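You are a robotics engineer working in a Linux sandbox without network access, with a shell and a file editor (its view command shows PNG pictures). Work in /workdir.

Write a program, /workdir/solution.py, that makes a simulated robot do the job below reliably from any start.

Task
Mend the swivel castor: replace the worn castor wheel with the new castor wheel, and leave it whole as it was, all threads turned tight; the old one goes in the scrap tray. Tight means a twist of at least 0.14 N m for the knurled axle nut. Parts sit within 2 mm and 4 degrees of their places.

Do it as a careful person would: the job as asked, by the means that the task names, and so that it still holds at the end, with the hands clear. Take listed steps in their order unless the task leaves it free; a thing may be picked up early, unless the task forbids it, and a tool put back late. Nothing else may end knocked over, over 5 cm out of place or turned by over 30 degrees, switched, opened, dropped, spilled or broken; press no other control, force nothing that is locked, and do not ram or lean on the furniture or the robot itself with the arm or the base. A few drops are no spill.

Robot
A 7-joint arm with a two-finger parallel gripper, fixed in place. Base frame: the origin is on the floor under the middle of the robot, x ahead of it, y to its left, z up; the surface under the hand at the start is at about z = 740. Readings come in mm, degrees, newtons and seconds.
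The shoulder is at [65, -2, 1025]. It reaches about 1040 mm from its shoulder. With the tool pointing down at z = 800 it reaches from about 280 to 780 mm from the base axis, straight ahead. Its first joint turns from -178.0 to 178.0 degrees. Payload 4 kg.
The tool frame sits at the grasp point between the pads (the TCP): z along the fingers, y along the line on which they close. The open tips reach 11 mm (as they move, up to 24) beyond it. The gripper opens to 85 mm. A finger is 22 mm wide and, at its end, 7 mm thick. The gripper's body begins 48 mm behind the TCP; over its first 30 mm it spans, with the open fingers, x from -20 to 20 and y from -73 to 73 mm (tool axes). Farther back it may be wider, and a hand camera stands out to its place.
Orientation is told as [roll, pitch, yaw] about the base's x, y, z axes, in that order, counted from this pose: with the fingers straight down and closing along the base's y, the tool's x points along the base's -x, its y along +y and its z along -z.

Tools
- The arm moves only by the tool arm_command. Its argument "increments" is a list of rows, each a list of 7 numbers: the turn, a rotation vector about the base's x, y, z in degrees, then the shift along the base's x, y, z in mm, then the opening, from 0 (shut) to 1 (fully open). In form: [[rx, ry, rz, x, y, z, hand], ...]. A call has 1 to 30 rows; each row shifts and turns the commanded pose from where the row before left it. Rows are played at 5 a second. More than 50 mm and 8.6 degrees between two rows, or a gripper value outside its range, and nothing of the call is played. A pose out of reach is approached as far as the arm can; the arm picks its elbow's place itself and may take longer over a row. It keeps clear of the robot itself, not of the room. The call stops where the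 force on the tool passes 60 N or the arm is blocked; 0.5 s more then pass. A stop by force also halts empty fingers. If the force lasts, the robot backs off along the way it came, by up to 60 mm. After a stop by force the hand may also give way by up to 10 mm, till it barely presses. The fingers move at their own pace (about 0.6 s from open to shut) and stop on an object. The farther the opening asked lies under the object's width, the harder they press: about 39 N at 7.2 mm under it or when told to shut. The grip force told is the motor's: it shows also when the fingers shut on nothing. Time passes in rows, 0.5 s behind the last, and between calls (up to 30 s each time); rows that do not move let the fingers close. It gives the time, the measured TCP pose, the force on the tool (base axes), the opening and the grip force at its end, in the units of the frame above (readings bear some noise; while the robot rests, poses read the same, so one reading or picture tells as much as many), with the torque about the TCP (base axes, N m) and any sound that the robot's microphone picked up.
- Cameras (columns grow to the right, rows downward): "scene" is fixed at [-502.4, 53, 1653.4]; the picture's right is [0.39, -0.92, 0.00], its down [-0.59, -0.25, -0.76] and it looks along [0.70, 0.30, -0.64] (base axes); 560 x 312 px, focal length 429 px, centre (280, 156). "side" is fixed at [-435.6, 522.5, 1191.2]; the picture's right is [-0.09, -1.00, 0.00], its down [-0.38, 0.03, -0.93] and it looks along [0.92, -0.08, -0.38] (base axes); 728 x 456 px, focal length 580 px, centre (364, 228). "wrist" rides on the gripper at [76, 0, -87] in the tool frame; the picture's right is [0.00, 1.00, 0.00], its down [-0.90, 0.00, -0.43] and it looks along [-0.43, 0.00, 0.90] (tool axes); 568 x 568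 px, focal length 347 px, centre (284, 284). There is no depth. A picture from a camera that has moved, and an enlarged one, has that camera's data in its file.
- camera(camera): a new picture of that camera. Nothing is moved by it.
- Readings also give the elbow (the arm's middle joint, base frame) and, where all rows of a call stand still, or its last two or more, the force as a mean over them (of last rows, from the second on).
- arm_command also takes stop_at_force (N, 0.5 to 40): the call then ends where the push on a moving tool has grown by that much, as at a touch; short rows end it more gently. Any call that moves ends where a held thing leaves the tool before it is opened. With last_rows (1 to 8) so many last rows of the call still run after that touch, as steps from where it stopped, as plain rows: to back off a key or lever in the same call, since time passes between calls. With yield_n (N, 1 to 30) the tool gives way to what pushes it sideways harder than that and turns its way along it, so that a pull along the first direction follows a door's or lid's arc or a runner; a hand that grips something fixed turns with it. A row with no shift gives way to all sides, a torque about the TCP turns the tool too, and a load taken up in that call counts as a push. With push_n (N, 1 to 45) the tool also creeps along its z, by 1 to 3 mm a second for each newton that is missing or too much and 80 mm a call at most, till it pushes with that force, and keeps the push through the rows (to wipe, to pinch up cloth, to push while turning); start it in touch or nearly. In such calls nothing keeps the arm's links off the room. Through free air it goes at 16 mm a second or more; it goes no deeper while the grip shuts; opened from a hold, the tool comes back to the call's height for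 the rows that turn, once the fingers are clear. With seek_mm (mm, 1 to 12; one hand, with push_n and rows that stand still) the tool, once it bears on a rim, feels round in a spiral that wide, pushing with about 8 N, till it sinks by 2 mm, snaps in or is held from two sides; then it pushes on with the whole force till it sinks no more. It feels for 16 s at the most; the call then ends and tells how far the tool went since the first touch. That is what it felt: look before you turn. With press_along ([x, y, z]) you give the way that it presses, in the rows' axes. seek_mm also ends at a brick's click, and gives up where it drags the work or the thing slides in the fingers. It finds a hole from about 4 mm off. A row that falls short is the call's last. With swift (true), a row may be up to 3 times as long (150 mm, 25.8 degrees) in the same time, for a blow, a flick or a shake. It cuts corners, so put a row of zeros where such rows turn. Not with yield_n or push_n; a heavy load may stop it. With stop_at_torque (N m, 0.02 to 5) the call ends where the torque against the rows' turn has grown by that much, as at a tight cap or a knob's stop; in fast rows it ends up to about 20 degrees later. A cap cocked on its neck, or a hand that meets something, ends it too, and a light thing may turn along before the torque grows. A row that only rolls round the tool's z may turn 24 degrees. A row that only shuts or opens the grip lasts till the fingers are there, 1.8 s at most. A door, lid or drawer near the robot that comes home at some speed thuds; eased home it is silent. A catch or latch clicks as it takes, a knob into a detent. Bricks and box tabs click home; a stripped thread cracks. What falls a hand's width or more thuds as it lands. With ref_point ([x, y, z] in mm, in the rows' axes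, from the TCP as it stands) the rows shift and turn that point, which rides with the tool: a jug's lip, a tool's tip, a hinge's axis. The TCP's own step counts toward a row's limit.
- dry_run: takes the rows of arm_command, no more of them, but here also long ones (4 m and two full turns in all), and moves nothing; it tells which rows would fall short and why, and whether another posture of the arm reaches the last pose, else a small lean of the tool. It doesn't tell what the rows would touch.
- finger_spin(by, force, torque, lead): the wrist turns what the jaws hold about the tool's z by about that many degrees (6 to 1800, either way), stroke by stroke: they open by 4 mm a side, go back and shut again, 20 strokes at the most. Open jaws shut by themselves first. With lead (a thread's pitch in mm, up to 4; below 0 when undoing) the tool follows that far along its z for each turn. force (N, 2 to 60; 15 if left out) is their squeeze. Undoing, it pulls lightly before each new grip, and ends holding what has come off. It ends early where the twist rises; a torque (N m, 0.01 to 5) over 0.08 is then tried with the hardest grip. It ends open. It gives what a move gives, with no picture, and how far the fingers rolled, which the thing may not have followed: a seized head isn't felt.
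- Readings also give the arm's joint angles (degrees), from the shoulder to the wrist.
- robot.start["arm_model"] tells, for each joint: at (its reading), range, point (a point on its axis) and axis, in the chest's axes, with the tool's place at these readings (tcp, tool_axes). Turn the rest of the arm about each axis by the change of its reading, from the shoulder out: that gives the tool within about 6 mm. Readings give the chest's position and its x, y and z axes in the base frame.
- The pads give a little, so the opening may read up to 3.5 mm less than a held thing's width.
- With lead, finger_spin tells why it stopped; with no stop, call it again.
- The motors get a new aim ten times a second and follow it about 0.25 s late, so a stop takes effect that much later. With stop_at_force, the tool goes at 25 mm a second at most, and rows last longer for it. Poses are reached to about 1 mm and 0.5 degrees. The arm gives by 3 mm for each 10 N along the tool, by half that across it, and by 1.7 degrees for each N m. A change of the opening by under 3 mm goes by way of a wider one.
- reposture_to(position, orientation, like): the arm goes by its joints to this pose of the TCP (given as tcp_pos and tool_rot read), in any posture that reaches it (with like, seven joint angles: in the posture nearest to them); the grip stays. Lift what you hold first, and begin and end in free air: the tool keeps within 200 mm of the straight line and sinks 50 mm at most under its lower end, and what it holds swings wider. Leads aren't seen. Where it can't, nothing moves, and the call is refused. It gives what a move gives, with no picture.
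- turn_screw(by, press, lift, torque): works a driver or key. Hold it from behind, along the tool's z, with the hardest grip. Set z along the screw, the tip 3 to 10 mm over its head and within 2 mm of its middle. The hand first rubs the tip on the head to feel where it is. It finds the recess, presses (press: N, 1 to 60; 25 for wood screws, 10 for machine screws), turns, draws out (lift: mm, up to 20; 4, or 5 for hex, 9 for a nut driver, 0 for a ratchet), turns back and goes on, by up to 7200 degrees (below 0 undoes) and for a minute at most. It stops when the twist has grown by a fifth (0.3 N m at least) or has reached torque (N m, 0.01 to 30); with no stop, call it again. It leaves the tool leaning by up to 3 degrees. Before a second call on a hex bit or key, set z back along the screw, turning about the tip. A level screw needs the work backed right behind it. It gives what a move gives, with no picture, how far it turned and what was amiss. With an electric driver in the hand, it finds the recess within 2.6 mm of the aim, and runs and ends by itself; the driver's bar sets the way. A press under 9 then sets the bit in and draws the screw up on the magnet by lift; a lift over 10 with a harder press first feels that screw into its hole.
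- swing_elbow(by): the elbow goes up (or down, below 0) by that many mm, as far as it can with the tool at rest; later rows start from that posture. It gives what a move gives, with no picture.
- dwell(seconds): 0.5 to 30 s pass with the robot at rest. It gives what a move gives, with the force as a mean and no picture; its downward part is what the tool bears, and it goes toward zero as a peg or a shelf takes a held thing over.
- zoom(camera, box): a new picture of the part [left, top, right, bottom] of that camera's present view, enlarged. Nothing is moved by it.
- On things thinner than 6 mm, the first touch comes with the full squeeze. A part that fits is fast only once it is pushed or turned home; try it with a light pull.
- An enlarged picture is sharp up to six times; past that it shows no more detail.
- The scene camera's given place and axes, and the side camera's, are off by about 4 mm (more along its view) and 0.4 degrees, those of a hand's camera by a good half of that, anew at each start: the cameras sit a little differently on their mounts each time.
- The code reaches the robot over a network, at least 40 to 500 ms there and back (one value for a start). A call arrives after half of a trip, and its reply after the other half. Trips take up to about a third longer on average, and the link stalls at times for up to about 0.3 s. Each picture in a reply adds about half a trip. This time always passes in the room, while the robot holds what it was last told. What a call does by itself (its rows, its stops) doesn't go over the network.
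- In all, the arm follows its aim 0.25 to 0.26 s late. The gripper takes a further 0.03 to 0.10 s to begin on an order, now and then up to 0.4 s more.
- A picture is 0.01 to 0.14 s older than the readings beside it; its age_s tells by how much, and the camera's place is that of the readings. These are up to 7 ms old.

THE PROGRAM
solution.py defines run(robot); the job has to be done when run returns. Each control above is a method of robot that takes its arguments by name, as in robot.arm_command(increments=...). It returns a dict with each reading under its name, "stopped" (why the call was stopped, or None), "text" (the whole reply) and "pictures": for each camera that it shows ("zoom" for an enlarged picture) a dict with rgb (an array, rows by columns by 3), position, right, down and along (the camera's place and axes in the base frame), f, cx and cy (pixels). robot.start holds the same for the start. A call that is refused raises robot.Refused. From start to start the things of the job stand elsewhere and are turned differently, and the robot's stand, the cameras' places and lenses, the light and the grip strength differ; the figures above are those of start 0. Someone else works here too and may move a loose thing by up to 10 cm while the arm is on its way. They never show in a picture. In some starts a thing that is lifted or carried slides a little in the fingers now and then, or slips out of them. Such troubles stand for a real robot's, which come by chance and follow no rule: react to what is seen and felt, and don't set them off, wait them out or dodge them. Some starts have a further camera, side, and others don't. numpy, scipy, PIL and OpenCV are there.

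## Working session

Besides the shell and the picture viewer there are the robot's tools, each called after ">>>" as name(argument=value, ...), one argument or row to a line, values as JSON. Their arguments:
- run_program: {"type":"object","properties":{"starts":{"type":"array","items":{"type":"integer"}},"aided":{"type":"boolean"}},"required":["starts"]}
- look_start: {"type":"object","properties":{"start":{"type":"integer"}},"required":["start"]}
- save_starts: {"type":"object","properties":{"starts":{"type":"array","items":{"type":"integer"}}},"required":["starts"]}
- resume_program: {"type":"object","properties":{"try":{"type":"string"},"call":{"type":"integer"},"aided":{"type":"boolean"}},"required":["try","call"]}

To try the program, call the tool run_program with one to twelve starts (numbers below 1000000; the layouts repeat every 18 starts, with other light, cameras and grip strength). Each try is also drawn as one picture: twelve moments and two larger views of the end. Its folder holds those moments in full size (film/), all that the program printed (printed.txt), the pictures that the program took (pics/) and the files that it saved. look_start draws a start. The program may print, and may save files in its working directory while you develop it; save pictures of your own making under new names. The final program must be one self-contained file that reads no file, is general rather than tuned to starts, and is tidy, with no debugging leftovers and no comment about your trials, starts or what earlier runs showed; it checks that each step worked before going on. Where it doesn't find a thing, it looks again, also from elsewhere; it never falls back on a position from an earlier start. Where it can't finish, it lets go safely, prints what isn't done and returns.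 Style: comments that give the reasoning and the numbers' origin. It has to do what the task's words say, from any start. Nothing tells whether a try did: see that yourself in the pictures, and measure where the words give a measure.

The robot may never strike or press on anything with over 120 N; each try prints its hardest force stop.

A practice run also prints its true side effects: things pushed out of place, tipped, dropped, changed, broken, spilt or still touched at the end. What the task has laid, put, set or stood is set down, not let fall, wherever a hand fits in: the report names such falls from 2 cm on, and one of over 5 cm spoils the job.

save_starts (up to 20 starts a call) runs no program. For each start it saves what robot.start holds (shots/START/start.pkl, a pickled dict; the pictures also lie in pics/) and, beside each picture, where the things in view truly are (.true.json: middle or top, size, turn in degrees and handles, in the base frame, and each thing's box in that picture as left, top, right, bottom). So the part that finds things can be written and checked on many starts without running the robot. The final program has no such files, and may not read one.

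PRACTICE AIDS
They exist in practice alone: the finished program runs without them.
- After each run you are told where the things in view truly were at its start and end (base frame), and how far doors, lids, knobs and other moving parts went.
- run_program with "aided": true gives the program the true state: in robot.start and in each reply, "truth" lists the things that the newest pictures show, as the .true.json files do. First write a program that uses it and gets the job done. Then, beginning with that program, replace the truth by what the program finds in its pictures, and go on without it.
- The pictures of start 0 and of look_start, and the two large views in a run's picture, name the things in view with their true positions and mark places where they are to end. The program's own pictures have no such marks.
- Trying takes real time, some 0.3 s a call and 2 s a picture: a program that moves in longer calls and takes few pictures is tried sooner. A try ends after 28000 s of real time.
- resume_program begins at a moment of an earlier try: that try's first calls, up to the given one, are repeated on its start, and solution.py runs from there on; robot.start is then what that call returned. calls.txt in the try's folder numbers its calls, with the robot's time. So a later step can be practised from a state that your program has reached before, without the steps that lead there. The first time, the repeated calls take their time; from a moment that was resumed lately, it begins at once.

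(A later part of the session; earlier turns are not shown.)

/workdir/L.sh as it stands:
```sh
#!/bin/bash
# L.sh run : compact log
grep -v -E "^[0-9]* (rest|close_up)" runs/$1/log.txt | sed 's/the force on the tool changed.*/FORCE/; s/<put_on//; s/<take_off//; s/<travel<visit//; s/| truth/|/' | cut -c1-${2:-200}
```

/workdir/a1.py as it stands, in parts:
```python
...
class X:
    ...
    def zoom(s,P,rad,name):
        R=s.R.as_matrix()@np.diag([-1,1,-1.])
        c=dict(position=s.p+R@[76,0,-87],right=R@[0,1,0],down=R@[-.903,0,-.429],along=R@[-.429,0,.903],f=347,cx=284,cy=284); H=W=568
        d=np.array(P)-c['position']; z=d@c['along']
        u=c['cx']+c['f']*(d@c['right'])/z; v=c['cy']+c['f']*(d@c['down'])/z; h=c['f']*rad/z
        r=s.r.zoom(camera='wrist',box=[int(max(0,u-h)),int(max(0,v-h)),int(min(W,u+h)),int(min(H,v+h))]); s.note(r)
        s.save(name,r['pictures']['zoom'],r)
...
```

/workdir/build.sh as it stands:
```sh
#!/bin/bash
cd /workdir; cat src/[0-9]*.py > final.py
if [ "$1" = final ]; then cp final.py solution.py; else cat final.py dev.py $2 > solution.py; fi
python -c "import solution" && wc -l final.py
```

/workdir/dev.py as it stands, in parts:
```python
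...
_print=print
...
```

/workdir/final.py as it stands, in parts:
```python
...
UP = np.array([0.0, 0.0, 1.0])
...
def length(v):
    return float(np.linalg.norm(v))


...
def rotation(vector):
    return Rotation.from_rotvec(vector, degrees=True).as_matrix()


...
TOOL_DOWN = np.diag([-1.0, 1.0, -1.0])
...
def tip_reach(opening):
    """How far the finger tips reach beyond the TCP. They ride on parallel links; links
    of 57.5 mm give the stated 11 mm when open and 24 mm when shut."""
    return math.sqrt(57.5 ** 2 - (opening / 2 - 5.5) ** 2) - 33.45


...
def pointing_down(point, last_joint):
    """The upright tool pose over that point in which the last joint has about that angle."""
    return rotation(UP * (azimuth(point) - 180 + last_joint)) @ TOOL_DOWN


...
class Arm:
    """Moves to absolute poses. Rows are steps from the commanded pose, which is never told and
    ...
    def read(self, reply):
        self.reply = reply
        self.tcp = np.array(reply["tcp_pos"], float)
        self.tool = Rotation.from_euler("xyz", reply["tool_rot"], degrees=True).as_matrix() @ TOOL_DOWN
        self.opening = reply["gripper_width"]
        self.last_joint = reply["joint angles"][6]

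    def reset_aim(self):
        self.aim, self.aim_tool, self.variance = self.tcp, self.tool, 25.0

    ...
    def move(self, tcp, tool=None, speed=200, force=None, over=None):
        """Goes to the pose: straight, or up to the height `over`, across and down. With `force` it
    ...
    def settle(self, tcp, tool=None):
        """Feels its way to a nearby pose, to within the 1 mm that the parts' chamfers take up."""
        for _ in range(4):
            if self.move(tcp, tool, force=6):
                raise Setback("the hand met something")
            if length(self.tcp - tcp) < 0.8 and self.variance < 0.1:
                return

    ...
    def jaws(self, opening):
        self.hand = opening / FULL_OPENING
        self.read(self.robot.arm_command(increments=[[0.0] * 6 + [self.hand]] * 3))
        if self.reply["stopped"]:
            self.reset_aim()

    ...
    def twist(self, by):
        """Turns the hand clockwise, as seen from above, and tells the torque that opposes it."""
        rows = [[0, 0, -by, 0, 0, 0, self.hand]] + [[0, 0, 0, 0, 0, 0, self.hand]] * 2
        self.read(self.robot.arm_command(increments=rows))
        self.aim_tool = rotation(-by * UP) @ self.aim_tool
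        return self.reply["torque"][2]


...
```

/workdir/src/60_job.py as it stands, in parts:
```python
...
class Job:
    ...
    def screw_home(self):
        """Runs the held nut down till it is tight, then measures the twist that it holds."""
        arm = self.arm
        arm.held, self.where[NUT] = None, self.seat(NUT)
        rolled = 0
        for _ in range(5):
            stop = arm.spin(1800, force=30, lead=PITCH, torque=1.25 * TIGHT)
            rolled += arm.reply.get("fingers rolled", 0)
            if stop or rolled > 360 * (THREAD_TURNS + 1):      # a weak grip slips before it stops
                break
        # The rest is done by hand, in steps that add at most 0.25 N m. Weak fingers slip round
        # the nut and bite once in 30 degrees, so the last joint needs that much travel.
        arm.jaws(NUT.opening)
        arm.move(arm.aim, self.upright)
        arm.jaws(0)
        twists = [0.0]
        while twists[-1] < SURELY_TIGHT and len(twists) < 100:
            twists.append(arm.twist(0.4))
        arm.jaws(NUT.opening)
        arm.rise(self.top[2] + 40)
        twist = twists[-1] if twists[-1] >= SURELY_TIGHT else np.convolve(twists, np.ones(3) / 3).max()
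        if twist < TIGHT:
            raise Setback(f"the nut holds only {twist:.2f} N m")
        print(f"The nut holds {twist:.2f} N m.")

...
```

>>> run_program(
  starts=[2000,2001,2002,2003,2004,2005,2006,2007,2008,2009,2010,2011],
)

```text
start 2000: the program ran to its end; ended at 2387 s after 464 calls; force stops 0; side effects: none; picture: runs/034_start2000/film.png
truly, at the start (base frame, mm): new castor wheel middle [412.0, -47.0, 754.0], turned -79.0 degrees; thread guard middle [530.0, 0.0, 803.0], turned -90.0 degrees; hub cap middle [530.0, 0.0, 817.0], turned -90.0 degrees; worn castor wheel middle [530.0, 0.0, 783.0], turned -90.0 degrees; castor scrap top [570.0, -201.0, 744.0], turned -97.0 degrees; scrap tray middle [570.0, -201.0, 756.0], turned -97.0 degrees
truly, at the end (base frame, mm): new castor wheel middle [530.0, 0.0, 783.0], turned -79.0 degrees; thread guard middle [530.0, 1.0, 803.0], turned -90.0 degrees; hub cap middle [530.0, 0.0, 817.0], turned -90.0 degrees; worn castor wheel middle [570.0, -197.0, 758.0], turned -90.0 degrees; castor scrap top [570.0, -201.0, 744.0], turned -97.0 degrees; scrap tray middle [570.0, -201.0, 756.0], turned -97.0 degrees; castor leaflet middle [814.0, -18.0, 873.0], turned -88.0 degrees; purple gift box middle [530.0, 355.0, 757.0], turned -90.0 degrees
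the nut doesn't come off: it turns too hard, or the strokes slip, at a
the nut doesn't come off: the grip shut on nothing.
The nut holds 0.21 N m.
DONE
calls 464 clock 2386.9 grip 21.6

start 2001: the program ran to its end; ended at 873 s after 386 calls; force stops 0; side effects: none; picture: runs/034_start2001/film.png
truly, at the start (base frame, mm): new castor wheel middle [665.0, 132.0, 754.0], turned 95.0 degrees; thread guard middle [730.0, 0.0, 803.0], turned -90.0 degrees; hub cap middle [730.0, 0.0, 817.0], turned -90.0 degrees; worn castor wheel middle [730.0, 0.0, 783.0], turned -90.0 degrees; castor scrap top [749.0, -172.0, 744.0], turned -97.0 degrees
truly, at the end (base frame, mm): new castor wheel middle [730.0, 0.0, 783.0], turned 95.0 degrees; thread guard middle [730.0, 1.0, 803.0], turned -90.0 degrees; hub cap middle [730.0, 0.0, 817.0], turned -90.0 degrees; worn castor wheel middle [748.0, -171.0, 758.0], turned -90.0 degrees; castor scrap top [749.0, -172.0, 744.0], turned -97.0 degrees; scrap tray middle [749.0, -172.0, 756.0], turned -97.0 degrees; castor leaflet middle [1032.0, 18.0, 873.0], turned -86.0 degrees; purple gift box middle [730.0, 355.0, 757.0], turned -90.0 degrees
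The nut holds 0.22 N m.
DONE
calls 386 clock 873.1 grip 26.4

start 2002: the program ran to its end; ended at 959 s after 410 calls; force stops 0; side effects: none; picture: runs/034_start2002/film.png
truly, at the start (base frame, mm): new castor wheel middle [476.0, 232.0, 754.0], turned -83.0 degrees; thread guard middle [580.0, 50.0, 803.0], turned -90.0 degrees; hub cap middle [580.0, 50.0, 817.0], turned -90.0 degrees; worn castor wheel middle [580.0, 50.0, 783.0], turned -90.0 degrees; castor scrap top [561.0, -136.0, 744.0], turned -94.0 degrees; scrap tray middle [561.0, -136.0, 756.0], turned -94.0 degrees; purple gift box middle [580.0, 405.0, 757.0], turned -90.0 degrees
truly, at the end (base frame, mm): new castor wheel middle [580.0, 50.0, 783.0], turned -121.0 degrees; thread guard middle [580.0, 50.0, 803.0], turned -90.0 degrees; hub cap middle [580.0, 50.0, 817.0], turned -90.0 degrees; worn castor wheel middle [563.0, -132.0, 758.0], turned -90.0 degrees; castor scrap top [562.0, -136.0, 744.0], turned -94.0 degrees; scrap tray middle [562.0, -136.0, 756.0], turned -94.0 degrees; castor leaflet middle [864.0, 106.0, 873.0], turned -89.0 degrees; purple gift box middle [580.0, 405.0, 757.0], turned -90.0 degrees
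the new wheel has left the fingers.
The nut holds 0.20 N m.
DONE
calls 410 clock 958.6 grip 33.5

start 2003: the program ran to its end; ended at 958 s after 390 calls; force stops 0; side effects: none; picture: runs/034_start2003/film.png
truly, at the start (base frame, mm): new castor wheel middle [501.0, 125.0, 754.0], turned -60.0 degrees; thread guard middle [580.0, 0.0, 803.0], turned -90.0 degrees; hub cap middle [580.0, 0.0, 817.0], turned -90.0 degrees; worn castor wheel middle [580.0, 0.0, 783.0], turned -90.0 degrees; castor scrap top [678.0, -229.0, 744.0], turned -104.0 degrees; purple gift box middle [580.0, 355.0, 757.0], turned -90.0 degrees; pink gift box middle [508.0, 555.0, 757.0], turned -90.0 degrees
truly, at the end (base frame, mm): new castor wheel middle [580.0, 1.0, 783.0], turned -60.0 degrees; thread guard middle [581.0, 1.0, 803.0], turned -75.0 degrees; hub cap middle [580.0, 0.0, 817.0], turned -103.0 degrees; worn castor wheel middle [675.0, -226.0, 758.0], turned -90.0 degrees; castor scrap top [677.0, -229.0, 744.0], turned -104.0 degrees; castor leaflet middle [844.0, 127.0, 873.0], turned -93.0 degrees; scrap tray middle [677.0, -229.0, 756.0], turned -104.0 degrees; purple gift box middle [580.0, 355.0, 757.0], turned -90.0 degrees
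the bearing has left the fingers.
The nut holds 0.21 N m.
DONE
calls 390 clock 957.9 grip 36.4

start 2004: the program ran to its end; ended at 853 s after 356 calls; force stops 0; side effects: none; picture: runs/034_start2004/film.png
truly, at the start (base frame, mm): new castor wheel middle [534.0, 93.0, 754.0], turned -93.0 degrees; thread guard middle [630.0, -50.0, 803.0], turned -90.0 degrees; hub cap middle [630.0, -50.0, 817.0], turned -90.0 degrees; worn castor wheel middle [630.0, -50.0, 783.0], turned -90.0 degrees; castor scrap top [600.0, -264.0, 744.0], turned -87.0 degrees; scrap tray middle [600.0, -264.0, 756.0], turned -87.0 degrees
truly, at the end (base frame, mm): new castor wheel middle [630.0, -49.0, 783.0], turned -94.0 degrees; thread guard middle [630.0, -50.0, 803.0], turned -90.0 degrees; hub cap middle [630.0, -50.0, 817.0], turned -90.0 degrees; worn castor wheel middle [600.0, -258.0, 758.0], turned -90.0 degrees; castor scrap top [600.0, -264.0, 744.0], turned -87.0 degrees; scrap tray middle [600.0, -264.0, 756.0], turned -87.0 degrees; castor leaflet middle [929.0, -49.0, 873.0], turned -87.0 degrees; purple gift box middle [630.0, 305.0, 757.0], turned -90.0 degrees
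The nut holds 0.21 N m.
DONE
calls 356 clock 852.9 grip 28.6

start 2005: the program ran to its end; ended at 835 s after 353 calls; force stops 0; side effects: none; picture: runs/034_start2005/film.png
truly, at the start (base frame, mm): new castor wheel middle [438.0, -3.0, 754.0], turned 66.0 degrees; thread guard middle [580.0, 0.0, 803.0], turned -90.0 degrees; hub cap middle [580.0, 0.0, 817.0], turned -90.0 degrees; worn castor wheel middle [580.0, 0.0, 783.0], turned -90.0 degrees; castor scrap top [645.0, -256.0, 744.0], turned -91.0 degrees; purple gift box middle [580.0, 355.0, 757.0], turned -90.0 degrees
truly, at the end (base frame, mm): new castor wheel middle [580.0, 0.0, 783.0], turned 66.0 degrees; thread guard middle [580.0, -1.0, 803.0], turned -90.0 degrees; hub cap middle [580.0, 0.0, 817.0], turned -90.0 degrees; worn castor wheel middle [645.0, -248.0, 758.0], turned -90.0 degrees; castor scrap top [645.0, -256.0, 744.0], turned -91.0 degrees; castor leaflet middle [875.0, -51.0, 873.0], turned -87.0 degrees; scrap tray middle [645.0, -256.0, 756.0], turned -91.0 degrees; purple gift box middle [580.0, 355.0, 757.0], turned -90.0 degrees
The nut holds 0.21 N m.
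DONE
calls 353 clock 834.6 grip 32.8

start 2006: the program ran to its end; ended at 972 s after 389 calls; force stops 0; side effects: none; picture: runs/034_start2006/film.png
truly, at the start (base frame, mm): new castor wheel middle [309.0, 571.0, 754.0], turned -97.0 degrees; thread guard middle [410.0, 481.0, 803.0], turned -45.0 degrees; hub cap middle [410.0, 481.0, 817.0], turned -45.0 degrees; worn castor wheel middle [410.0, 481.0, 783.0], turned -45.0 degrees; castor scrap top [615.0, 339.0, 744.0], turned -51.0 degrees; purple gift box middle [159.0, 732.0, 757.0], turned -45.0 degrees
truly, at the end (base frame, mm): new castor wheel middle [410.0, 481.0, 783.0], turned -97.0 degrees; thread guard middle [410.0, 482.0, 803.0], turned -45.0 degrees; hub cap middle [410.0, 481.0, 817.0], turned -61.0 degrees; worn castor wheel middle [612.0, 343.0, 758.0], turned -45.0 degrees; castor scrap top [615.0, 339.0, 744.0], turned -51.0 degrees; castor leaflet middle [631.0, 655.0, 873.0], turned -45.0 degrees; scrap tray middle [615.0, 339.0, 756.0], turned -51.0 degrees; purple gift box middle [159.0, 732.0, 757.0], turned -45.0 degrees
The nut holds 0.24 N m.
DONE
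calls 389 clock 971.4 grip 25.5

start 2007: the program ran to its end; ended at 980 s after 354 calls; force stops 0; side effects: none; picture: runs/034_start2007/film.png
truly, at the start (base frame, mm): new castor wheel middle [568.0, 202.0, 754.0], turned -103.0 degrees; thread guard middle [580.0, 50.0, 803.0], turned -90.0 degrees; hub cap middle [580.0, 50.0, 817.0], turned -90.0 degrees; worn castor wheel middle [580.0, 50.0, 783.0], turned -90.0 degrees; castor scrap top [638.0, -133.0, 744.0], turned -96.0 degrees; purple gift box middle [580.0, 405.0, 757.0], turned -90.0 degrees
truly, at the end (base frame, mm): new castor wheel middle [580.0, 50.0, 783.0], turned -103.0 degrees; thread guard middle [580.0, 50.0, 803.0], turned -93.0 degrees; hub cap middle [580.0, 50.0, 817.0], turned -91.0 degrees; worn castor wheel middle [638.0, -129.0, 758.0], turned -90.0 degrees; castor scrap top [638.0, -133.0, 744.0], turned -96.0 degrees; scrap tray middle [638.0, -133.0, 756.0], turned -96.0 degrees; castor leaflet middle [882.0, 62.0, 873.0], turned -94.0 degrees; purple gift box middle [580.0, 405.0, 757.0], turned -90.0 degrees
The nut holds 0.23 N m.
DONE
calls 354 clock 980.0 grip 34.6

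start 2008: the program ran to its end; ended at 881 s after 368 calls; force stops 0; side effects: none; picture: runs/034_start2008/film.png
truly, at the start (base frame, mm): new castor wheel middle [226.0, 527.0, 754.0], turned 110.0 degrees; thread guard middle [410.0, 481.0, 803.0], turned -45.0 degrees; hub cap middle [410.0, 481.0, 817.0], turned -45.0 degrees; worn castor wheel middle [410.0, 481.0, 783.0], turned -45.0 degrees; castor scrap top [615.0, 363.0, 744.0], turned -54.0 degrees
truly, at the end (base frame, mm): new castor wheel middle [411.0, 481.0, 783.0], turned 110.0 degrees; thread guard middle [410.0, 481.0, 803.0], turned -46.0 degrees; hub cap middle [410.0, 481.0, 817.0], turned -45.0 degrees; worn castor wheel middle [610.0, 367.0, 758.0], turned -45.0 degrees; castor scrap top [615.0, 363.0, 744.0], turned -54.0 degrees; scrap tray middle [615.0, 363.0, 756.0], turned -54.0 degrees; castor leaflet middle [684.0, 633.0, 873.0], turned -51.0 degrees; purple gift box middle [159.0, 732.0, 757.0], turned -45.0 degrees
The nut holds 0.20 N m.
DONE
calls 368 clock 881.4 grip 38.3

start 2009: the program ran to its end; ended at 896 s after 377 calls; force stops 0; side effects: none; picture: runs/034_start2009/film.png
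truly, at the start (base frame, mm): new castor wheel middle [619.0, 137.0, 754.0], turned 28.0 degrees; thread guard middle [630.0, 0.0, 803.0], turned -90.0 degrees; hub cap middle [630.0, 0.0, 817.0], turned -90.0 degrees; worn castor wheel middle [630.0, 0.0, 783.0], turned -90.0 degrees; castor scrap top [659.0, -221.0, 744.0], turned -102.0 degrees; scrap tray middle [659.0, -221.0, 756.0], turned -102.0 degrees
truly, at the end (base frame, mm): new castor wheel middle [630.0, 0.0, 783.0], turned 28.0 degrees; thread guard middle [631.0, 0.0, 803.0], turned -90.0 degrees; hub cap middle [630.0, 0.0, 817.0], turned -90.0 degrees; worn castor wheel middle [657.0, -216.0, 758.0], turned -89.0 degrees; castor scrap top [659.0, -221.0, 744.0], turned -102.0 degrees; castor leaflet middle [906.0, -2.0, 873.0], turned -91.0 degrees; scrap tray middle [659.0, -221.0, 756.0], turned -102.0 degrees; purple gift box middle [630.0, 355.0, 757.0], turned -90.0 degrees
The nut holds 0.21 N m.
DONE
calls 377 clock 895.8 grip 38.7

start 2010: the program ran to its end; ended at 912 s after 379 calls; force stops 0; side effects: none; picture: runs/034_start2010/film.png
truly, at the start (base frame, mm): new castor wheel middle [642.0, 100.0, 754.0], turned 166.0 degrees; thread guard middle [680.0, -50.0, 803.0], turned -90.0 degrees; hub cap middle [680.0, -50.0, 817.0], turned -90.0 degrees; worn castor wheel middle [680.0, -50.0, 783.0], turned -90.0 degrees; castor scrap top [649.0, -251.0, 744.0], turned -100.0 degrees; scrap tray middle [649.0, -251.0, 756.0], turned -100.0 degrees
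truly, at the end (base frame, mm): new castor wheel middle [680.0, -50.0, 783.0], turned -28.0 degrees; thread guard middle [681.0, -49.0, 803.0], turned -90.0 degrees; hub cap middle [680.0, -50.0, 817.0], turned -89.0 degrees; worn castor wheel middle [650.0, -245.0, 758.0], turned -90.0 degrees; castor scrap top [649.0, -251.0, 744.0], turned -100.0 degrees; scrap tray middle [649.0, -251.0, 756.0], turned -100.0 degrees; castor leaflet middle [984.0, -31.0, 873.0], turned -89.0 degrees; purple gift box middle [680.0, 305.0, 757.0], turned -90.0 degrees
The nut holds 0.24 N m.
DONE
calls 379 clock 911.9 grip 22.3

start 2011: the program ran to its end; ended at 829 s after 345 calls; force stops 0; side effects: none; picture: runs/034_start2011/film.png
truly, at the start (base frame, mm): new castor wheel middle [612.0, 202.0, 754.0], turned -72.0 degrees; thread guard middle [630.0, 50.0, 803.0], turned -90.0 degrees; hub cap middle [630.0, 50.0, 817.0], turned -90.0 degrees; worn castor wheel middle [630.0, 50.0, 783.0], turned -90.0 degrees; castor scrap top [728.0, -164.0, 744.0], turned -73.0 degrees
truly, at the end (base frame, mm): new castor wheel middle [630.0, 50.0, 783.0], turned -72.0 degrees; thread guard middle [630.0, 51.0, 803.0], turned -90.0 degrees; hub cap middle [630.0, 50.0, 817.0], turned -90.0 degrees; worn castor wheel middle [727.0, -160.0, 758.0], turned -90.0 degrees; castor scrap top [728.0, -164.0, 744.0], turned -73.0 degrees; scrap tray middle [728.0, -164.0, 756.0], turned -73.0 degrees; castor leaflet middle [943.0, 80.0, 873.0], turned -92.0 degrees; purple gift box middle [630.0, 405.0, 757.0], turned -90.0 degrees
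The nut holds 0.26 N m.
DONE
calls 345 clock 829.3 grip 26.3
```

```bash
cd /workdir && cp -r src src_v5; ./L.sh 034_start2000 600 | grep -E "spin<|PRINT|sight axle nut \(1,\)" | sed -E 's/ E \[[^]]*\]//; s/<unscrew<pick//; s/fingers rolled/roll/; s/ \| None.*//; s/ F \[[^]]*\]//' | cut -c1-260 | head -44; grep -h "turns too hard" runs/*/log.txt | grep -v PRINT | wc -l;  grep -l "turns too hard" runs/*/log.txt; grep -h -o "grip [0-9.]*$" runs/0[23]*/printed.txt | sort -u -k2n | head -8 | tr '\n' ' '
```

```text
      sight axle nut (1,) OK sup 0.81 [529.83   0.01 820.11] tilt 0.0
      sight axle nut (1,) OK sup 0.89 [530.19  -0.03 820.11] tilt 0.0
117 spin 275.5 [530.8, 0.3, 838.3] [0.2, -0.4, 29.5] Tz -0.02 w 35.2 0.1 j7 169.5 ['roll: -840.0', 'strokes: 6']
118 spin 359.4 [529.8, -1.1, 844.2] [0.4, -0.1, -61.7] Tz 0.01 w 34.5 0.0 j7 94.9 ['roll: -663.0', 'strokes: 6', 'stopped: it turns too hard, or the strokes slip, at about 0.25 N m']
PRINT Trying to take off the axle nut: the nut doesn't come off: it turns too hard, or the strokes slip, at about 0.25 N m.
      sight axle nut (1,) OK sup 0.83 [529.98   0.04 820.11] tilt 0.0
      sight axle nut (1,) OK sup 0.89 [530.09  -0.01 820.11] tilt 0.0
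132 spin 453.5 [529.8, -0.3, 838.0] [0.1, 0.2, 29.5] Tz 0.0 w 35.3 0.1 j7 170.3 ['roll: -840.0', 'strokes: 6']
133 spin 535.4 [530.1, 0.7, 841.3] [-0.3, -0.4, -95.1] Tz 0.0 w 34.6 0.0 j7 67.2 ['roll: -634.0', 'strokes: 6']
134 spin 605.0 [530.3, -0.1, 844.1] [-0.5, 0.0, -56.0] Tz -0.01 w 34.6 0.1 j7 99.7 ['roll: -317.0', 'strokes: 7', 'stopped: it turns too hard, or the strokes slip, at about 0.25 N m']
PRINT Trying to take off the axle nut: the nut doesn't come off: it turns too hard, or the strokes slip, at about 0.25 N m.
      sight axle nut (1,) OK sup 0.83 [529.91  -0.05 820.11] tilt 0.0
      sight axle nut (1,) OK sup 0.88 [529.92  -0.01 820.11] tilt 0.0
146 spin 695.8 [530.6, 0.2, 837.3] [0.2, -0.1, 29.8] Tz 0.01 w 35.4 0.0 j7 170.4 ['roll: -840.0', 'strokes: 6']
147 spin 763.1 [530.3, 0.3, 841.5] [0.6, 0.0, 29.6] Tz 0.02 w 34.6 0.1 j7 170.7 ['roll: -720.0', 'strokes: 5']
148 spin 795.8 [530.9, -0.3, 844.3] [-0.3, 0.5, -48.4] Tz -0.01 w 0.0 17.7 j7 106.1 ['roll: -143.0', 'strokes: 2', 'stopped: the grip shut on nothing']
PRINT Trying to take off the axle nut: the nut doesn't come off: the grip shut on nothing.
      sight axle nut (1,) OK sup 0.81 [529.84   0.1  820.11] tilt 0.0
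      sight axle nut (1,) OK sup 0.86 [529.91  -0.01 820.11] tilt 0.0
165 spin 893.4 [530.0, -0.1, 838.4] [0.3, -0.2, 29.4] Tz -0.02 w 34.8 0.0 j7 169.8 ['roll: -840.0', 'strokes: 6']
166 spin 976.8 [529.8, -0.5, 841.3] [0.0, 0.3, -115.6] Tz -0.01 w 34.8 0.2 j7 51.6 ['roll: -604.0', 'strokes: 6', 'stopped: it turns too hard, or the strokes slip, at about 0.24 N m']
PRINT Trying to take off the axle nut: the nut doesn't come off: it turns too hard, or the strokes slip, at about 0.24 N m.
      sight axle nut (1,) OK sup 0.82 [529.91   0.11 820.11] tilt 0.0
      sight axle nut (1,) OK sup 0.87 [529.98  -0.14 820.11] tilt 0.0
180 spin 1071.9 [529.9, 0.0, 838.6] [0.2, -0.3, 29.6] Tz 0.0 w 34.8 0.1 j7 169.8 ['roll: -840.0', 'strokes: 6']
181 spin 1139.8 [529.6, -0.1, 841.1] [0.7, 0.0, -31.8] Tz -0.02 w 34.8 0.1 j7 119.4 ['roll: -531.0', 'strokes: 5']
182 spin 1208.2 [530.9, 0.3, 841.5] [0.6, -0.9, 27.6] Tz -0.03 w 34.8 0.0 j7 166.4 ['roll: -358.0', 'strokes: 7']
183 spin 1231.5 [530.6, -0.3, 844.4] [-0.9, 1.0, -147.8] Tz 0.01 w 0.1 16.7 j7 23.7 ['roll: -1.0', 'strokes: 1', 'stopped: the grip shut on nothing']
PRINT Trying to take off the axle nut: the nut doesn't come off: the grip shut on nothing.
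      sight axle nut (1,) OK sup 0.79 [530.06  -0.05 820.11] tilt 0.0
      sight axle nut (1,) OK sup 0.89 [529.89  -0.   820.11] tilt 0.0
198 spin 1327.5 [530.1, -0.3, 837.8] [0.6, 0.0, 28.9] Tz -0.02 w 34.7 0.0 j7 170.1 ['roll: -840.0', 'strokes: 6']
199 spin 1408.2 [530.1, -0.9, 841.7] [0.0, 0.1, -96.4] Tz -0.01 w 34.7 0.0 j7 66.8 ['roll: -634.0', 'strokes: 6']
200 spin 1435.3 [529.5, -0.6, 844.4] [0.0, -0.4, -50.1] Tz -0.02 w 0.2 16.6 j7 103.9 ['roll: -32.0', 'strokes: 2', 'stopped: the grip shut on nothing']
PRINT Trying to take off the axle nut: the nut doesn't come off: the grip shut on nothing.
      sight axle nut (1,) OK sup 0.80 [530.07  -0.05 820.11] tilt 0.0
      sight axle nut (1,) OK sup 0.88 [529.98  -0.01 820.11] tilt 0.0
215 spin 1529.0 [530.4, 0.1, 838.4] [0.2, -0.4, 29.1] Tz -0.03 w 34.8 0.1 j7 170.2 ['roll: -840.0', 'strokes: 6']
216 spin 1588.9 [529.3, 0.0, 844.1] [0.6, 0.0, -46.1] Tz 0.03 w 0.0 17.0 j7 107.4 ['roll: -501.0', 'strokes: 4', 'stopped: the grip shut on nothing']
PRINT Trying to take off the axle nut: the nut doesn't come off: the grip shut on nothing.
      sight axle nut (1,) OK sup 0.81 [530.08  -0.23 820.11] tilt 0.0
      sight axle nut (1,) OK sup 0.88 [529.98  -0.06 820.11] tilt 0.0
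230 spin 1682.3 [529.9, 0.0, 837.9] [0.1, -0.1, 30.0] Tz 0.0 w 34.8 0.0 j7 169.8 ['roll: -840.0', 'strokes: 6']
231 spin 1750.4 [529.6, -0.4, 840.9] [-0.1, 0.2, 29.7] Tz 0.0 w 34.8 0.0 j7 169.5 ['roll: -720.0', 'strokes: 5']
9
runs/017_start2/log.txt
runs/034_start2000/log.txt
grip 20.5 grip 20.6 grip 21.6 grip 22.1 grip 22.3 grip 22.5 grip 22.6 grip 22.7 
```

```bash
cd /workdir && ./L.sh 034_start2000 600 | grep -E "spin<" | sed -E 's/ E \[[^]]*\]//; s/<unscrew<pick//; s/fingers rolled/roll/; s/ F \[[^]]*\]//' | cut -c1-230 | tail -5;  grep "twist<" runs/034_start2000/log.txt | sed -E 's/.*Tz ([-0-9.]+) w ([0-9.]+) ([0-9.]+).*/\1/' | tr '\n' ' '; grep -n -m2 finger_spin runs/034_start2000/calls.txt; cat > exp.py <<'E'

def run(robot):
    arm=Arm(robot)
    def nut():
        t=[t for t in robot.camera(camera='wrist')['truth'] if 'nut' in t['name']][0]; return t['yaw'],t['foot_top_z']
    _print(arm.tcp,arm.last_joint,nut())
    arm.jaws(0)
    o=[]
    for i in range(50):
        t=arm.twist(-1.0); o.append('%d/%.1f/%.0f'%(-100*t,arm.opening,arm.reply['finger_force']))
    _print(' '.join(o)); _print(nut())
E
./build.sh dev exp.py
```

```text
232 spin 1819.1 [530.0, 0.2, 843.7] [-0.3, -0.4, 29.8] Tz -0.05 w 34.8 0.1 j7 170.0 ['roll: -720.0', 'strokes: 5']
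233 spin 1838.2 [530.1, 0.3, 848.9] [-0.3, -0.5, 29.6] Tz 0.0 w 22.3 21.0 j7 170.4 ['roll: -180.0', 'strokes: 2', 'stopped: it has come off its thread and is still held']
420 spin<screw_home 2209.3 [530.2, -0.0, 837.8] [-0.2, -0.3, -29.6] Tz 0.01 w 34.8 0.1 j7 -170.8 ['roll: 1020.0', 'strokes: 6']
421 spin<screw_home 2280.6 [530.6, -0.3, 834.0] [-0.3, 0.3, -29.4] Tz -0.02 w 34.8 0.0 j7 -170.7 ['roll: 900.0', 'strokes: 6']
422 spin<screw_home 2318.3 [530.0, -0.0, 832.7] [0.3, 0.1, 123.1] Tz 0.04 w 34.8 0.1 j7 -45.5 ['roll: 245.0', 'strokes: 4', 'stopped: the twist at the wrist rose to the torque asked for']
0.18 0.21 117:117 275.5 s finger_spin
118:118 359.4 s finger_spin
1513 final.py
```

>>> resume_program(
  try="034_start2000",
  call=116,
  aided=true,
)

```text
start 2000: the program ran to its end; ended at 275 s after 53 calls; force stops 0; side effects: castor nut is still touched; picture: runs/035_start2000/film.png
truly, at the start (base frame, mm): new castor wheel middle [412.0, -47.0, 754.0], turned -79.0 degrees; thread guard middle [530.0, 0.0, 803.0], turned -90.0 degrees; hub cap middle [530.0, 0.0, 817.0], turned -90.0 degrees; worn castor wheel middle [530.0, 0.0, 783.0], turned -90.0 degrees; castor scrap top [570.0, -201.0, 744.0], turned -97.0 degrees; scrap tray middle [570.0, -201.0, 756.0], turned -97.0 degrees
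truly, at the end (base frame, mm): new castor wheel middle [412.0, -47.0, 754.0], turned -79.0 degrees; thread guard middle [530.0, 0.0, 803.0], turned -90.0 degrees; knurled axle nut middle [530.0, 0.0, 814.0], turned -90.0 degrees; hub cap middle [602.0, 88.0, 749.0], turned -90.0 degrees; worn castor wheel middle [530.0, 0.0, 783.0], turned -90.0 degrees; castor scrap top [570.0, -201.0, 744.0], turned -97.0 degrees; scrap tray middle [570.0, -201.0, 756.0], turned -97.0 degrees; castor leaflet middle [814.0, -18.0, 873.0], turned -88.0 degrees; purple gift box middle [530.0, 355.0, 757.0], turned -90.0 degrees
[529.    0.2 833.6] 76.9 (-90.0, [808.0, 820.0])
8/22.7/21 11/22.7/21 8/22.7/20 10/22.7/21 8/22.7/20 5/22.7/20 6/22.7/21 4/22.7/21 0/22.7/21 0/22.3/20 -3/22.3/21 4/22.3/21 8/22.3/21 6/22.3/21 14/21.9/21 12/22.5/21 15/22.5/21 21/22.5/21 21/22.5/21 23/22.5/21 15/22.6/21 14/22.6/21 13/22.6/20 18/22.6/20 14/22.6/21 16/22.6/21 12/22.6/21 15/22.6/21 12/22.6/20 9/22.6/20 8/22.6/21 2/22.6/21 5/22.6/21 6/22.6/21 8/22.6/21 7/22.6/21 7/22.6/20 4/22.6/21 0/22.6/21 2/22.3/21 -2/22.3/21 2/22.3/22 6/22.3/21 8/22.3/20 11/22.5/21 15/22.3/21 18/22.3/21 21/22.3/21 24/22.3/21 22/22.3/21
(-90.0, [808.0, 820.0])
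```

```bash
cd /workdir && cat > exp0.py <<'E'

def run(robot):
    arm=Arm(robot); Z=[0.0]*6
    def nut():
        t=[t for t in robot.camera(camera='wrist')['truth'] if 'nut' in t['name']][0]; return t['yaw']
    def cmd(rows,**k):
        arm.read(robot.arm_command(increments=rows,**k)); return round(-100*arm.reply['torque'][2])
    def yaw(): return (arm.reply['tool_rot'][2]+90)%30
    def to(phase):
        arm.jaws(30); d=(phase-yaw()+15)%30-15; cmd([[0,0,d,0,0,0,arm.hand]])
    def creep():
        to(10); arm.jaws(0); o=[]
        for i in range(12):
            o.append(cmd([[0,0,1,0,0,0,0]]+[Z+[0]]*(20 if o and o[-1]>17 else 2)))
        return o
    def impact():
        o=[]
        for ph in (18,20,22,24,20,20):
            to(ph); arm.jaws(40); o.append(cmd([Z+[0]]*3))
        return o
    def jerk():
        o=[]
        for a in (8,12,24,24):
            to(14); arm.jaws(0); o.append(cmd([[0,0,a,0,0,0,0]]))
        return o
    def slow():
        o=[]
        for a in (0.5,1,2,4):
            to(12); arm.jaws(0); o.append(cmd([[0,0,a,0,0,0,0]]*int(12/a)))
        return o
    def side():
        to(12); arm.jaws(0); o=[]
        cmd([[0,0,0,*(0.5*arm.tool[:,1]),0]]*20,stop_at_force=40); o.append(arm.reply['contact_force'])
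        for i in range(12): o.append(cmd([[0,0,1,0,0,0,0]]+[Z+[0]]*2))
        return o
    def wiggle():
        to(12); arm.jaws(0); o=[]
        for i in range(12):
            x=1.5*arm.tool[:,0]*(-1)**i
            o.append(cmd([[x[0],x[1],1,0,0,0,0],[-x[0],-x[1],0,0,0,0,0]]+[Z+[0]]*2))
        return o
    for name in ORDER:
        o=locals()[name](); y=nut(); _print(name,o,y)
        if y!=-90: break
E
(cat exp0.py; echo "ORDER='jerk slow impact creep wiggle side'.split()") > exp.py; ./build.sh dev exp.py
```

```text
1513 final.py
```

>>> resume_program(
  try="034_start2000",
  call=116,
  aided=true,
)

```text
start 2000: the program ran to its end; ended at 221 s after 17 calls; force stops 0; side effects: castor nut is still touched; picture: runs/036_start2000/film.png
truly, at the start (base frame, mm): new castor wheel middle [412.0, -47.0, 754.0], turned -79.0 degrees; thread guard middle [530.0, 0.0, 803.0], turned -90.0 degrees; hub cap middle [530.0, 0.0, 817.0], turned -90.0 degrees; worn castor wheel middle [530.0, 0.0, 783.0], turned -90.0 degrees; castor scrap top [570.0, -201.0, 744.0], turned -97.0 degrees; scrap tray middle [570.0, -201.0, 756.0], turned -97.0 degrees
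truly, at the end (base frame, mm): new castor wheel middle [412.0, -47.0, 754.0], turned -79.0 degrees; thread guard middle [530.0, 0.0, 803.0], turned -90.0 degrees; knurled axle nut middle [530.0, 0.0, 814.0], turned -86.0 degrees; hub cap middle [602.0, 88.0, 749.0], turned -90.0 degrees; worn castor wheel middle [530.0, 0.0, 783.0], turned -90.0 degrees; castor scrap top [570.0, -201.0, 744.0], turned -97.0 degrees; scrap tray middle [570.0, -201.0, 756.0], turned -97.0 degrees; castor leaflet middle [814.0, -18.0, 873.0], turned -88.0 degrees; purple gift box middle [530.0, 355.0, 757.0], turned -90.0 degrees
jerk [14, 10, 2, 4] -86.0
```

```bash
cd /workdir && cat > exp0.py <<'E'

def run(robot):
    arm=Arm(robot); Z=[0.0]*6; H=[0]
    def nut():
        t=[t for t in robot.zoom(camera='wrist',box=[234,300,334,400])['truth'] if 'nut' in t['name']][0]; return t['yaw']
    def cmd(rows,**k):
        arm.read(robot.arm_command(increments=[list(map(float,r))+H for r in rows],**k)); return round(-100*arm.reply['torque'][2])
    def to(phase):
        arm.jaws(32); d=(phase-(arm.reply['tool_rot'][2]+90)+15)%30-15
        arm.read(robot.arm_command(increments=[[0,0,d,0,0,0,arm.hand]])); cmd([Z]*3)
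    R=lambda a,n=1:[[0,0,a,0,0,0]]*n
    T=dict(j8=lambda:cmd(R(8)),j12=lambda:cmd(R(12)),j24=lambda:cmd(R(24)),s1=lambda:cmd(R(1,14)),s3=lambda:cmd(R(3,5)),
           back=lambda:cmd(R(-6)+R(24)),rock=lambda:cmd((R(12)+R(0)+R(-12)+R(0))*3))
    for under in UNDER:
        H[0]=(22.5-under)/85; o=[]
        for name in ORDER:
            to(14); f=arm.reply['finger_force']; t=T[name](); y=nut(); o.append((name,t,y))
            if y!=-90: break
        _print(under,f,o)
        if y!=-90: break
E
(cat exp0.py; echo "ORDER='s1 s3 j8 j12 j24'.split(); UNDER=(3.5,4.5,5.2,5.8,6.4,7,20)") > exp.py; ./build.sh dev exp.py
```

```text
1513 final.py
```

>>> resume_program(
  try="034_start2000",
  call=116,
  aided=true,
)

```text
start 2000: the program ran to its end; ended at 404 s after 145 calls; force stops 0; side effects: castor nut is still touched; picture: runs/037_start2000/film.png
truly, at the start (base frame, mm): new castor wheel middle [412.0, -47.0, 754.0], turned -79.0 degrees; thread guard middle [530.0, 0.0, 803.0], turned -90.0 degrees; hub cap middle [530.0, 0.0, 817.0], turned -90.0 degrees; worn castor wheel middle [530.0, 0.0, 783.0], turned -90.0 degrees; castor scrap top [570.0, -201.0, 744.0], turned -97.0 degrees; scrap tray middle [570.0, -201.0, 756.0], turned -97.0 degrees
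truly, at the end (base frame, mm): new castor wheel middle [412.0, -47.0, 754.0], turned -79.0 degrees; thread guard middle [530.0, 0.0, 803.0], turned -90.0 degrees; knurled axle nut middle [530.0, 0.0, 814.0], turned -88.0 degrees; hub cap middle [602.0, 88.0, 749.0], turned -90.0 degrees; worn castor wheel middle [530.0, 0.0, 783.0], turned -90.0 degrees; castor scrap top [570.0, -201.0, 744.0], turned -97.0 degrees; scrap tray middle [570.0, -201.0, 756.0], turned -97.0 degrees; castor leaflet middle [814.0, -18.0, 873.0], turned -88.0 degrees; purple gift box middle [530.0, 355.0, 757.0], turned -90.0 degrees
3.5 8.5 [('s1', 3, -90.0), ('s3', 2, -90.0), ('j8', 4, -90.0), ('j12', 1, -90.0), ('j24', 1, -90.0)]
4.5 12.2 [('s1', 5, -90.0), ('s3', 4, -90.0), ('j8', 11, -90.0), ('j12', 6, -90.0), ('j24', -3, -90.0)]
5.2 12.4 [('s1', 3, -90.0), ('s3', 5, -90.0), ('j8', 6, -90.0), ('j12', 11, -90.0), ('j24', 0, -90.0)]
5.8 16.6 [('s1', 11, -90.0), ('s3', 3, -90.0), ('j8', 12, -90.0), ('j12', 8, -90.0), ('j24', 2, -90.0)]
6.4 16.3 [('s1', 5, -90.0), ('s3', 1, -90.0), ('j8', 16, -90.0), ('j12', 10, -90.0), ('j24', 6, -90.0)]
7 20.9 [('s1', -3, -90.0), ('s3', 3, -90.0), ('j8', 14, -90.0), ('j12', 15, -88.0)]
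```

```bash
cd /workdir && python - <<'E'
s=open('exp0.py').read()
s=s.replace("    for under in UNDER:","""    def closing(a):
        for k in range(5):
            arm.jaws(36); t=cmd(R(a,4)); arm.jaws(36); arm.read(robot.arm_command(increments=[[0,0,-a+1.5,0,0,0,arm.hand]]*4))
        return t
    def side(d):
        cmd([[0,0,0,*(d/4*arm.tool[:,1])]]*4); f=round(length(arm.reply['contact_force'])); t=cmd(R(12)); cmd([[0,0,0,*(-d/4*arm.tool[:,1])]]*4); return f,t
    def roll(a):
        cmd([[*(a*arm.tool[:,0]),0,0,0]]); t=cmd(R(12)); cmd([[*(-a*arm.tool[:,0]),0,0,0]]); return t
    def spin():
        arm.spin(-60,force=60,lead=-1.25,torque=0.5); return arm.reply['stopped'],arm.reply.get('fingers rolled'),arm.reply.get('strokes')
    T.update(c3=lambda:closing(3),c8=lambda:closing(8),side3=lambda:side(3),side5=lambda:side(5),roll=lambda:roll(3),spin=spin)
    for under in UNDER:""")
open('exp.py','w').write(s+"ORDER='rock back roll c3 c8 side3 side5 spin spin spin'.split(); UNDER=(6.1,)\n")
E
./build.sh dev exp.py
```

```text
1513 final.py
```

>>> resume_program(
  try="034_start2000",
  call=116,
  aided=true,
)

```text
start 2000: the program ran to its end; ended at 374 s after 94 calls; force stops 0; side effects: none; picture: runs/038_start2000/film.png
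truly, at the start (base frame, mm): new castor wheel middle [412.0, -47.0, 754.0], turned -79.0 degrees; thread guard middle [530.0, 0.0, 803.0], turned -90.0 degrees; hub cap middle [530.0, 0.0, 817.0], turned -90.0 degrees; worn castor wheel middle [530.0, 0.0, 783.0], turned -90.0 degrees; castor scrap top [570.0, -201.0, 744.0], turned -97.0 degrees; scrap tray middle [570.0, -201.0, 756.0], turned -97.0 degrees
truly, at the end (base frame, mm): new castor wheel middle [412.0, -47.0, 754.0], turned -79.0 degrees; thread guard middle [530.0, 0.0, 803.0], turned -90.0 degrees; knurled axle nut middle [530.0, 0.0, 814.0], turned -90.0 degrees; hub cap middle [602.0, 88.0, 749.0], turned -90.0 degrees; worn castor wheel middle [530.0, 0.0, 783.0], turned -90.0 degrees; castor scrap top [570.0, -201.0, 744.0], turned -97.0 degrees; scrap tray middle [570.0, -201.0, 756.0], turned -97.0 degrees; castor leaflet middle [814.0, -18.0, 873.0], turned -88.0 degrees; purple gift box middle [530.0, 355.0, 757.0], turned -90.0 degrees
6.1 16.4 [('rock', -11, -90.0), ('back', 4, -90.0), ('roll', 17, -90.0), ('c3', 10, -90.0), ('c8', -5, -90.0), ('side3', (6, 10), -90.0), ('side5', (8, 11), -90.0), ('spin', (None, -60.0, 1), -90.0), ('spin', (None, -60.0, 1), -90.0), ('spin', (None, -60.0, 1), -90.0)]
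```

```bash
cd /workdir && grep -h "spin" runs/017_start2/log.txt | head -4 | sed -E 's/.* (w [0-9. ]+) j7/\1/' | cut -c1-170; cat > exp.py <<'E'

def run(robot):
    arm=Arm(robot); Z=[0.0]*6
    def cmd(rows,**k):
        arm.read(robot.arm_command(increments=[list(map(float,r))+[0] for r in rows],**k)); return round(100*arm.reply['torque'][2])
    c=np.array([530,0,833.3]); up=pointing_down(c,90)
    def to(phase,off=(0,0,0),rot=(0,0,0)):
        arm.jaws(36); arm.reset_aim(); t=rotation((phase-90)*UP)@TOOL_DOWN; arm.move(c+t@off,t@rotation(rot)); arm.move(c+t@off,t@rotation(rot),force=6); arm.jaws(0)
    def cap(a,phase=16,**k):
        lo,hi=0.18,0.42
        for i in range(4):
            m=(lo+hi)/2; to(phase,**k); t0=arm.reply['torque'][2]; cmd([[0,0,-a,0,0,0]]*max(1,round(12/a)),stop_at_torque=max(0.02,m-t0))
            if arm.reply['stopped']: lo=m
            else: hi=m
        return round((lo+hi)/2,3)
    def static(**k):
        to(16,**k); return max(cmd([[0,0,-0.7,0,0,0],Z,Z]) for i in range(12)),round(length(arm.reply['contact_force']))
    _print('speed',[(a,cap(a)) for a in (1,3,6,12,24)])
    _print('static',static(),'z+5',static(off=(0,0,-5)),'x',[static(off=(x,0,0)) for x in (8,11,13,15)],'pitch',[static(rot=(0,a,0),off=(-a*0.37,0,-1)) for a in (15,)])
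E
./build.sh dev exp.py
```

```text
w 34.2 0.0 169.1 ['fingers rolled: -840.0', 'strokes: 6']
w 34.2 0.0 170.4 ['fingers rolled: -720.0', 'strokes: 5']
w 22.1 35.9 170.0 ['fingers rolled: -720.0', 'strokes: 5', 'stopped: it has come off its thread and is still held']
w 34.8 0.2 123.1 ['fingers rolled: -204.0', 'strokes: 4', 'stopped: it turns too hard, or the strokes slip, at about 0.38 N m']
1513 final.py
```

>>> resume_program(
  try="034_start2000",
  call=116,
  aided=true,
)

```text
start 2000: the program ran to its end; ended at 527 s after 213 calls; force stops 0; side effects: castor guard is still touched; castor nut is still touched; picture: runs/039_start2000/film.png
truly, at the start (base frame, mm): new castor wheel middle [412.0, -47.0, 754.0], turned -79.0 degrees; thread guard middle [530.0, 0.0, 803.0], turned -90.0 degrees; hub cap middle [530.0, 0.0, 817.0], turned -90.0 degrees; worn castor wheel middle [530.0, 0.0, 783.0], turned -90.0 degrees; castor scrap top [570.0, -201.0, 744.0], turned -97.0 degrees; scrap tray middle [570.0, -201.0, 756.0], turned -97.0 degrees
truly, at the end (base frame, mm): new castor wheel middle [412.0, -47.0, 754.0], turned -79.0 degrees; thread guard middle [530.0, 0.0, 803.0], turned -90.0 degrees; knurled axle nut middle [530.0, 0.0, 814.0], turned -90.0 degrees; hub cap middle [602.0, 88.0, 749.0], turned -90.0 degrees; worn castor wheel middle [530.0, 0.0, 783.0], turned -90.0 degrees; castor scrap top [570.0, -201.0, 744.0], turned -97.0 degrees; scrap tray middle [570.0, -201.0, 756.0], turned -97.0 degrees; castor leaflet middle [814.0, -18.0, 873.0], turned -88.0 degrees; purple gift box middle [530.0, 355.0, 757.0], turned -90.0 degrees
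speed [(1, 0.247), (3, 0.232), (6, 0.232), (12, 0.247), (24, 0.232)]
static (23, 1) z+5 (21, 1) x [(21, 3), (19, 4), (13, 6), (4, 1)] pitch [(22, 3)]
```

```bash
cd /workdir && cat > exp.py <<'E'

def run(robot):
    arm=Arm(robot); Z=[0.0]*6
    def nut():
        t=[t for t in robot.camera(camera='wrist')['truth'] if 'nut' in t['name']]; return t and (t[0]['yaw'],t[0]['centre'])
    def cmd(rows,**k):
        arm.read(robot.arm_command(increments=[list(map(float,r))+[arm.hand] for r in rows],**k))
        F=np.array(arm.reply['contact_force']); T=arm.reply['torque'][2]+np.cross(arm.tcp-c,F)[2]/1000
        return '%s T%.2f w%.0f'%(np.round(F@arm.tool).astype(int),T,arm.opening)
    c=np.array([530,0,820.0]); t=pointing_down(c,90); x,y=t[:,0],t[:,1]
    arm.jaws(85)
    for push in (20,30,40):
        p=c+(tip_reach(85)-9.5)*UP-28*y+4*x*np.sign(np.cross(y,x)[2])*-1
        arm.reset_aim(); arm.move(p,t); arm.settle(p,t)
        o=[cmd([[0,0,0,*(-y)]]*25,stop_at_force=push),round((p-arm.tcp)@y,1)]
        d=np.cross(UP,y)
        o+=[cmd([[0,0,0,*(1.5*d)],Z,Z]) for i in range(7)]
        n=nut(); _print(push,*o,n)
        if n and n[0]!=-90: break
E
./build.sh dev exp.py
```

```text
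1513 final.py
```

>>> resume_program(
  try="034_start2000",
  call=116,
  aided=true,
)

```text
start 2000: the program ran to its end; ended at 260 s after 39 calls; force stops 0; side effects: castor nut is still touched; picture: runs/040_start2000/film.png
truly, at the start (base frame, mm): new castor wheel middle [412.0, -47.0, 754.0], turned -79.0 degrees; thread guard middle [530.0, 0.0, 803.0], turned -90.0 degrees; hub cap middle [530.0, 0.0, 817.0], turned -90.0 degrees; worn castor wheel middle [530.0, 0.0, 783.0], turned -90.0 degrees; castor scrap top [570.0, -201.0, 744.0], turned -97.0 degrees; scrap tray middle [570.0, -201.0, 756.0], turned -97.0 degrees
truly, at the end (base frame, mm): new castor wheel middle [412.0, -47.0, 754.0], turned -79.0 degrees; thread guard middle [530.0, 0.0, 803.0], turned -90.0 degrees; knurled axle nut middle [530.0, 0.0, 814.0], turned -90.0 degrees; hub cap middle [602.0, 88.0, 749.0], turned -90.0 degrees; worn castor wheel middle [530.0, 0.0, 783.0], turned -90.0 degrees; castor scrap top [570.0, -201.0, 744.0], turned -97.0 degrees; scrap tray middle [570.0, -201.0, 756.0], turned -97.0 degrees; castor leaflet middle [814.0, -18.0, 873.0], turned -88.0 degrees; purple gift box middle [530.0, 355.0, 757.0], turned -90.0 degrees
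20 [0 2 2] T-0.00 w85 3.5 [-1  3  1] T-0.05 w85 [-1  2 -1] T-0.01 w85 [-1  3  0] T-0.03 w85 [-1  4  1] T-0.03 w85 [-1  4  1] T-0.04 w85 [-1  3  1] T0.01 w85 [-1  4 -1] T-0.04 w85 (-90.0, [530.0, 0.0, 814.0])
30 [1 3 1] T0.03 w85 3.6 [ 0  3 -2] T-0.01 w85 [-1  3  0] T0.00 w85 [-2  3  0] T0.05 w85 [-2  4  1] T-0.03 w85 [0 2 0] T-0.03 w85 [-2  3  0] T0.01 w85 [-1  4  0] T-0.04 w85 (-90.0, [530.0, 0.0, 814.0])
40 [-1 32 14] T0.00 w86 3.9 [-3 33 14] T-0.02 w86 [-4 33 14] T-0.06 w86 [-5 34 13] T-0.12 w86 [-7 34 13] T-0.09 w86 [-8 34 12] T-0.12 w86 [-9 34 11] T-0.13 w86 [-11  35  12] T-0.12 w86 (-90.0, [530.0, 0.0, 814.0])
```

```bash
cd /workdir && python - <<'E'
s=open('exp.py').read()
s=s[:s.index("    for push in")]+'''    p=c+(tip_reach(85)-9.5)*UP-28*y
    arm.reset_aim(); arm.move(p,t); arm.settle(p,t)
    o=[cmd([[0,0,0,*(-y)]]*3+[Z,Z]) for i in range(3)]
    d=np.cross(UP,y)
    for i in range(12):
        o+=[cmd([[0,0,0,*(2*d)],Z,Z])+' d%.0f'%((arm.tcp-p)@d)]
        if arm.reply['stopped']: break
    _print(*o,nut())
'''
open('exp.py','w').write(s)
E
./build.sh dev exp.py
```

```text
1513 final.py
```

>>> resume_program(
  try="034_start2000",
  call=116,
  aided=true,
)

```text
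start 2000: the program ran to its end; ended at 227 s after 20 calls; force stops 0; side effects: none; picture: runs/041_start2000/film.png
truly, at the start (base frame, mm): new castor wheel middle [412.0, -47.0, 754.0], turned -79.0 degrees; thread guard middle [530.0, 0.0, 803.0], turned -90.0 degrees; hub cap middle [530.0, 0.0, 817.0], turned -90.0 degrees; worn castor wheel middle [530.0, 0.0, 783.0], turned -90.0 degrees; castor scrap top [570.0, -201.0, 744.0], turned -97.0 degrees; scrap tray middle [570.0, -201.0, 756.0], turned -97.0 degrees
truly, at the end (base frame, mm): new castor wheel middle [412.0, -47.0, 754.0], turned -79.0 degrees; thread guard middle [530.0, 0.0, 803.0], turned -90.0 degrees; knurled axle nut middle [530.0, 0.0, 814.0], turned -90.0 degrees; hub cap middle [602.0, 88.0, 749.0], turned -90.0 degrees; worn castor wheel middle [530.0, 0.0, 783.0], turned -90.0 degrees; castor scrap top [570.0, -201.0, 744.0], turned -97.0 degrees; scrap tray middle [570.0, -201.0, 756.0], turned -97.0 degrees; castor leaflet middle [814.0, -18.0, 873.0], turned -88.0 degrees; purple gift box middle [530.0, 355.0, 757.0], turned -90.0 degrees
[0 0 1] T0.03 w85 [0 6 2] T-0.05 w85 [0 9 4] T0.05 w85 [-2 11  4] T-0.06 w85 d0 [-3 10  3] T-0.03 w85 d1 [-4 12  3] T-0.05 w85 d3 [-4 10  2] T-0.00 w85 d5 [-4 10  0] T-0.05 w85 d8 [-4 10  0] T-0.03 w85 d10 [-4 11 -1] T-0.07 w85 d11 [-1  7  0] T-0.04 w86 d15 [1 3 0] T0.02 w85 d19 [ 2  2 -1] T-0.04 w85 d20 [-1 -1  0] T0.07 w85 d21 [0 0 0] T0.02 w85 d24 (-90.0, [530.0, 0.0, 814.0])
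```

```bash
cd /workdir && python - <<'E'
s=open('exp0.py').read()
s=s.replace("    for under in UNDER:","""    def hold():
        o=[]
        for k in range(9):
            o.append(cmd(R(0.8)+R(0,2)))
            if o[-1]>12: robot.dwell(seconds=20)
        return o
    def many(a):
        return [cmd((R(a)+R(0,2))*(72//a)+R(-24,3)) for k in range(3)]
    T.update(hold=hold,m12=lambda:many(12),m24=lambda:many(24),m8=lambda:many(8))
    for under in UNDER:""")
open('exp.py','w').write(s+"ORDER='hold m8 m24 m12'.split(); UNDER=(6.1,20)\n")
E
./build.sh dev exp.py
```

```text
1513 final.py
```

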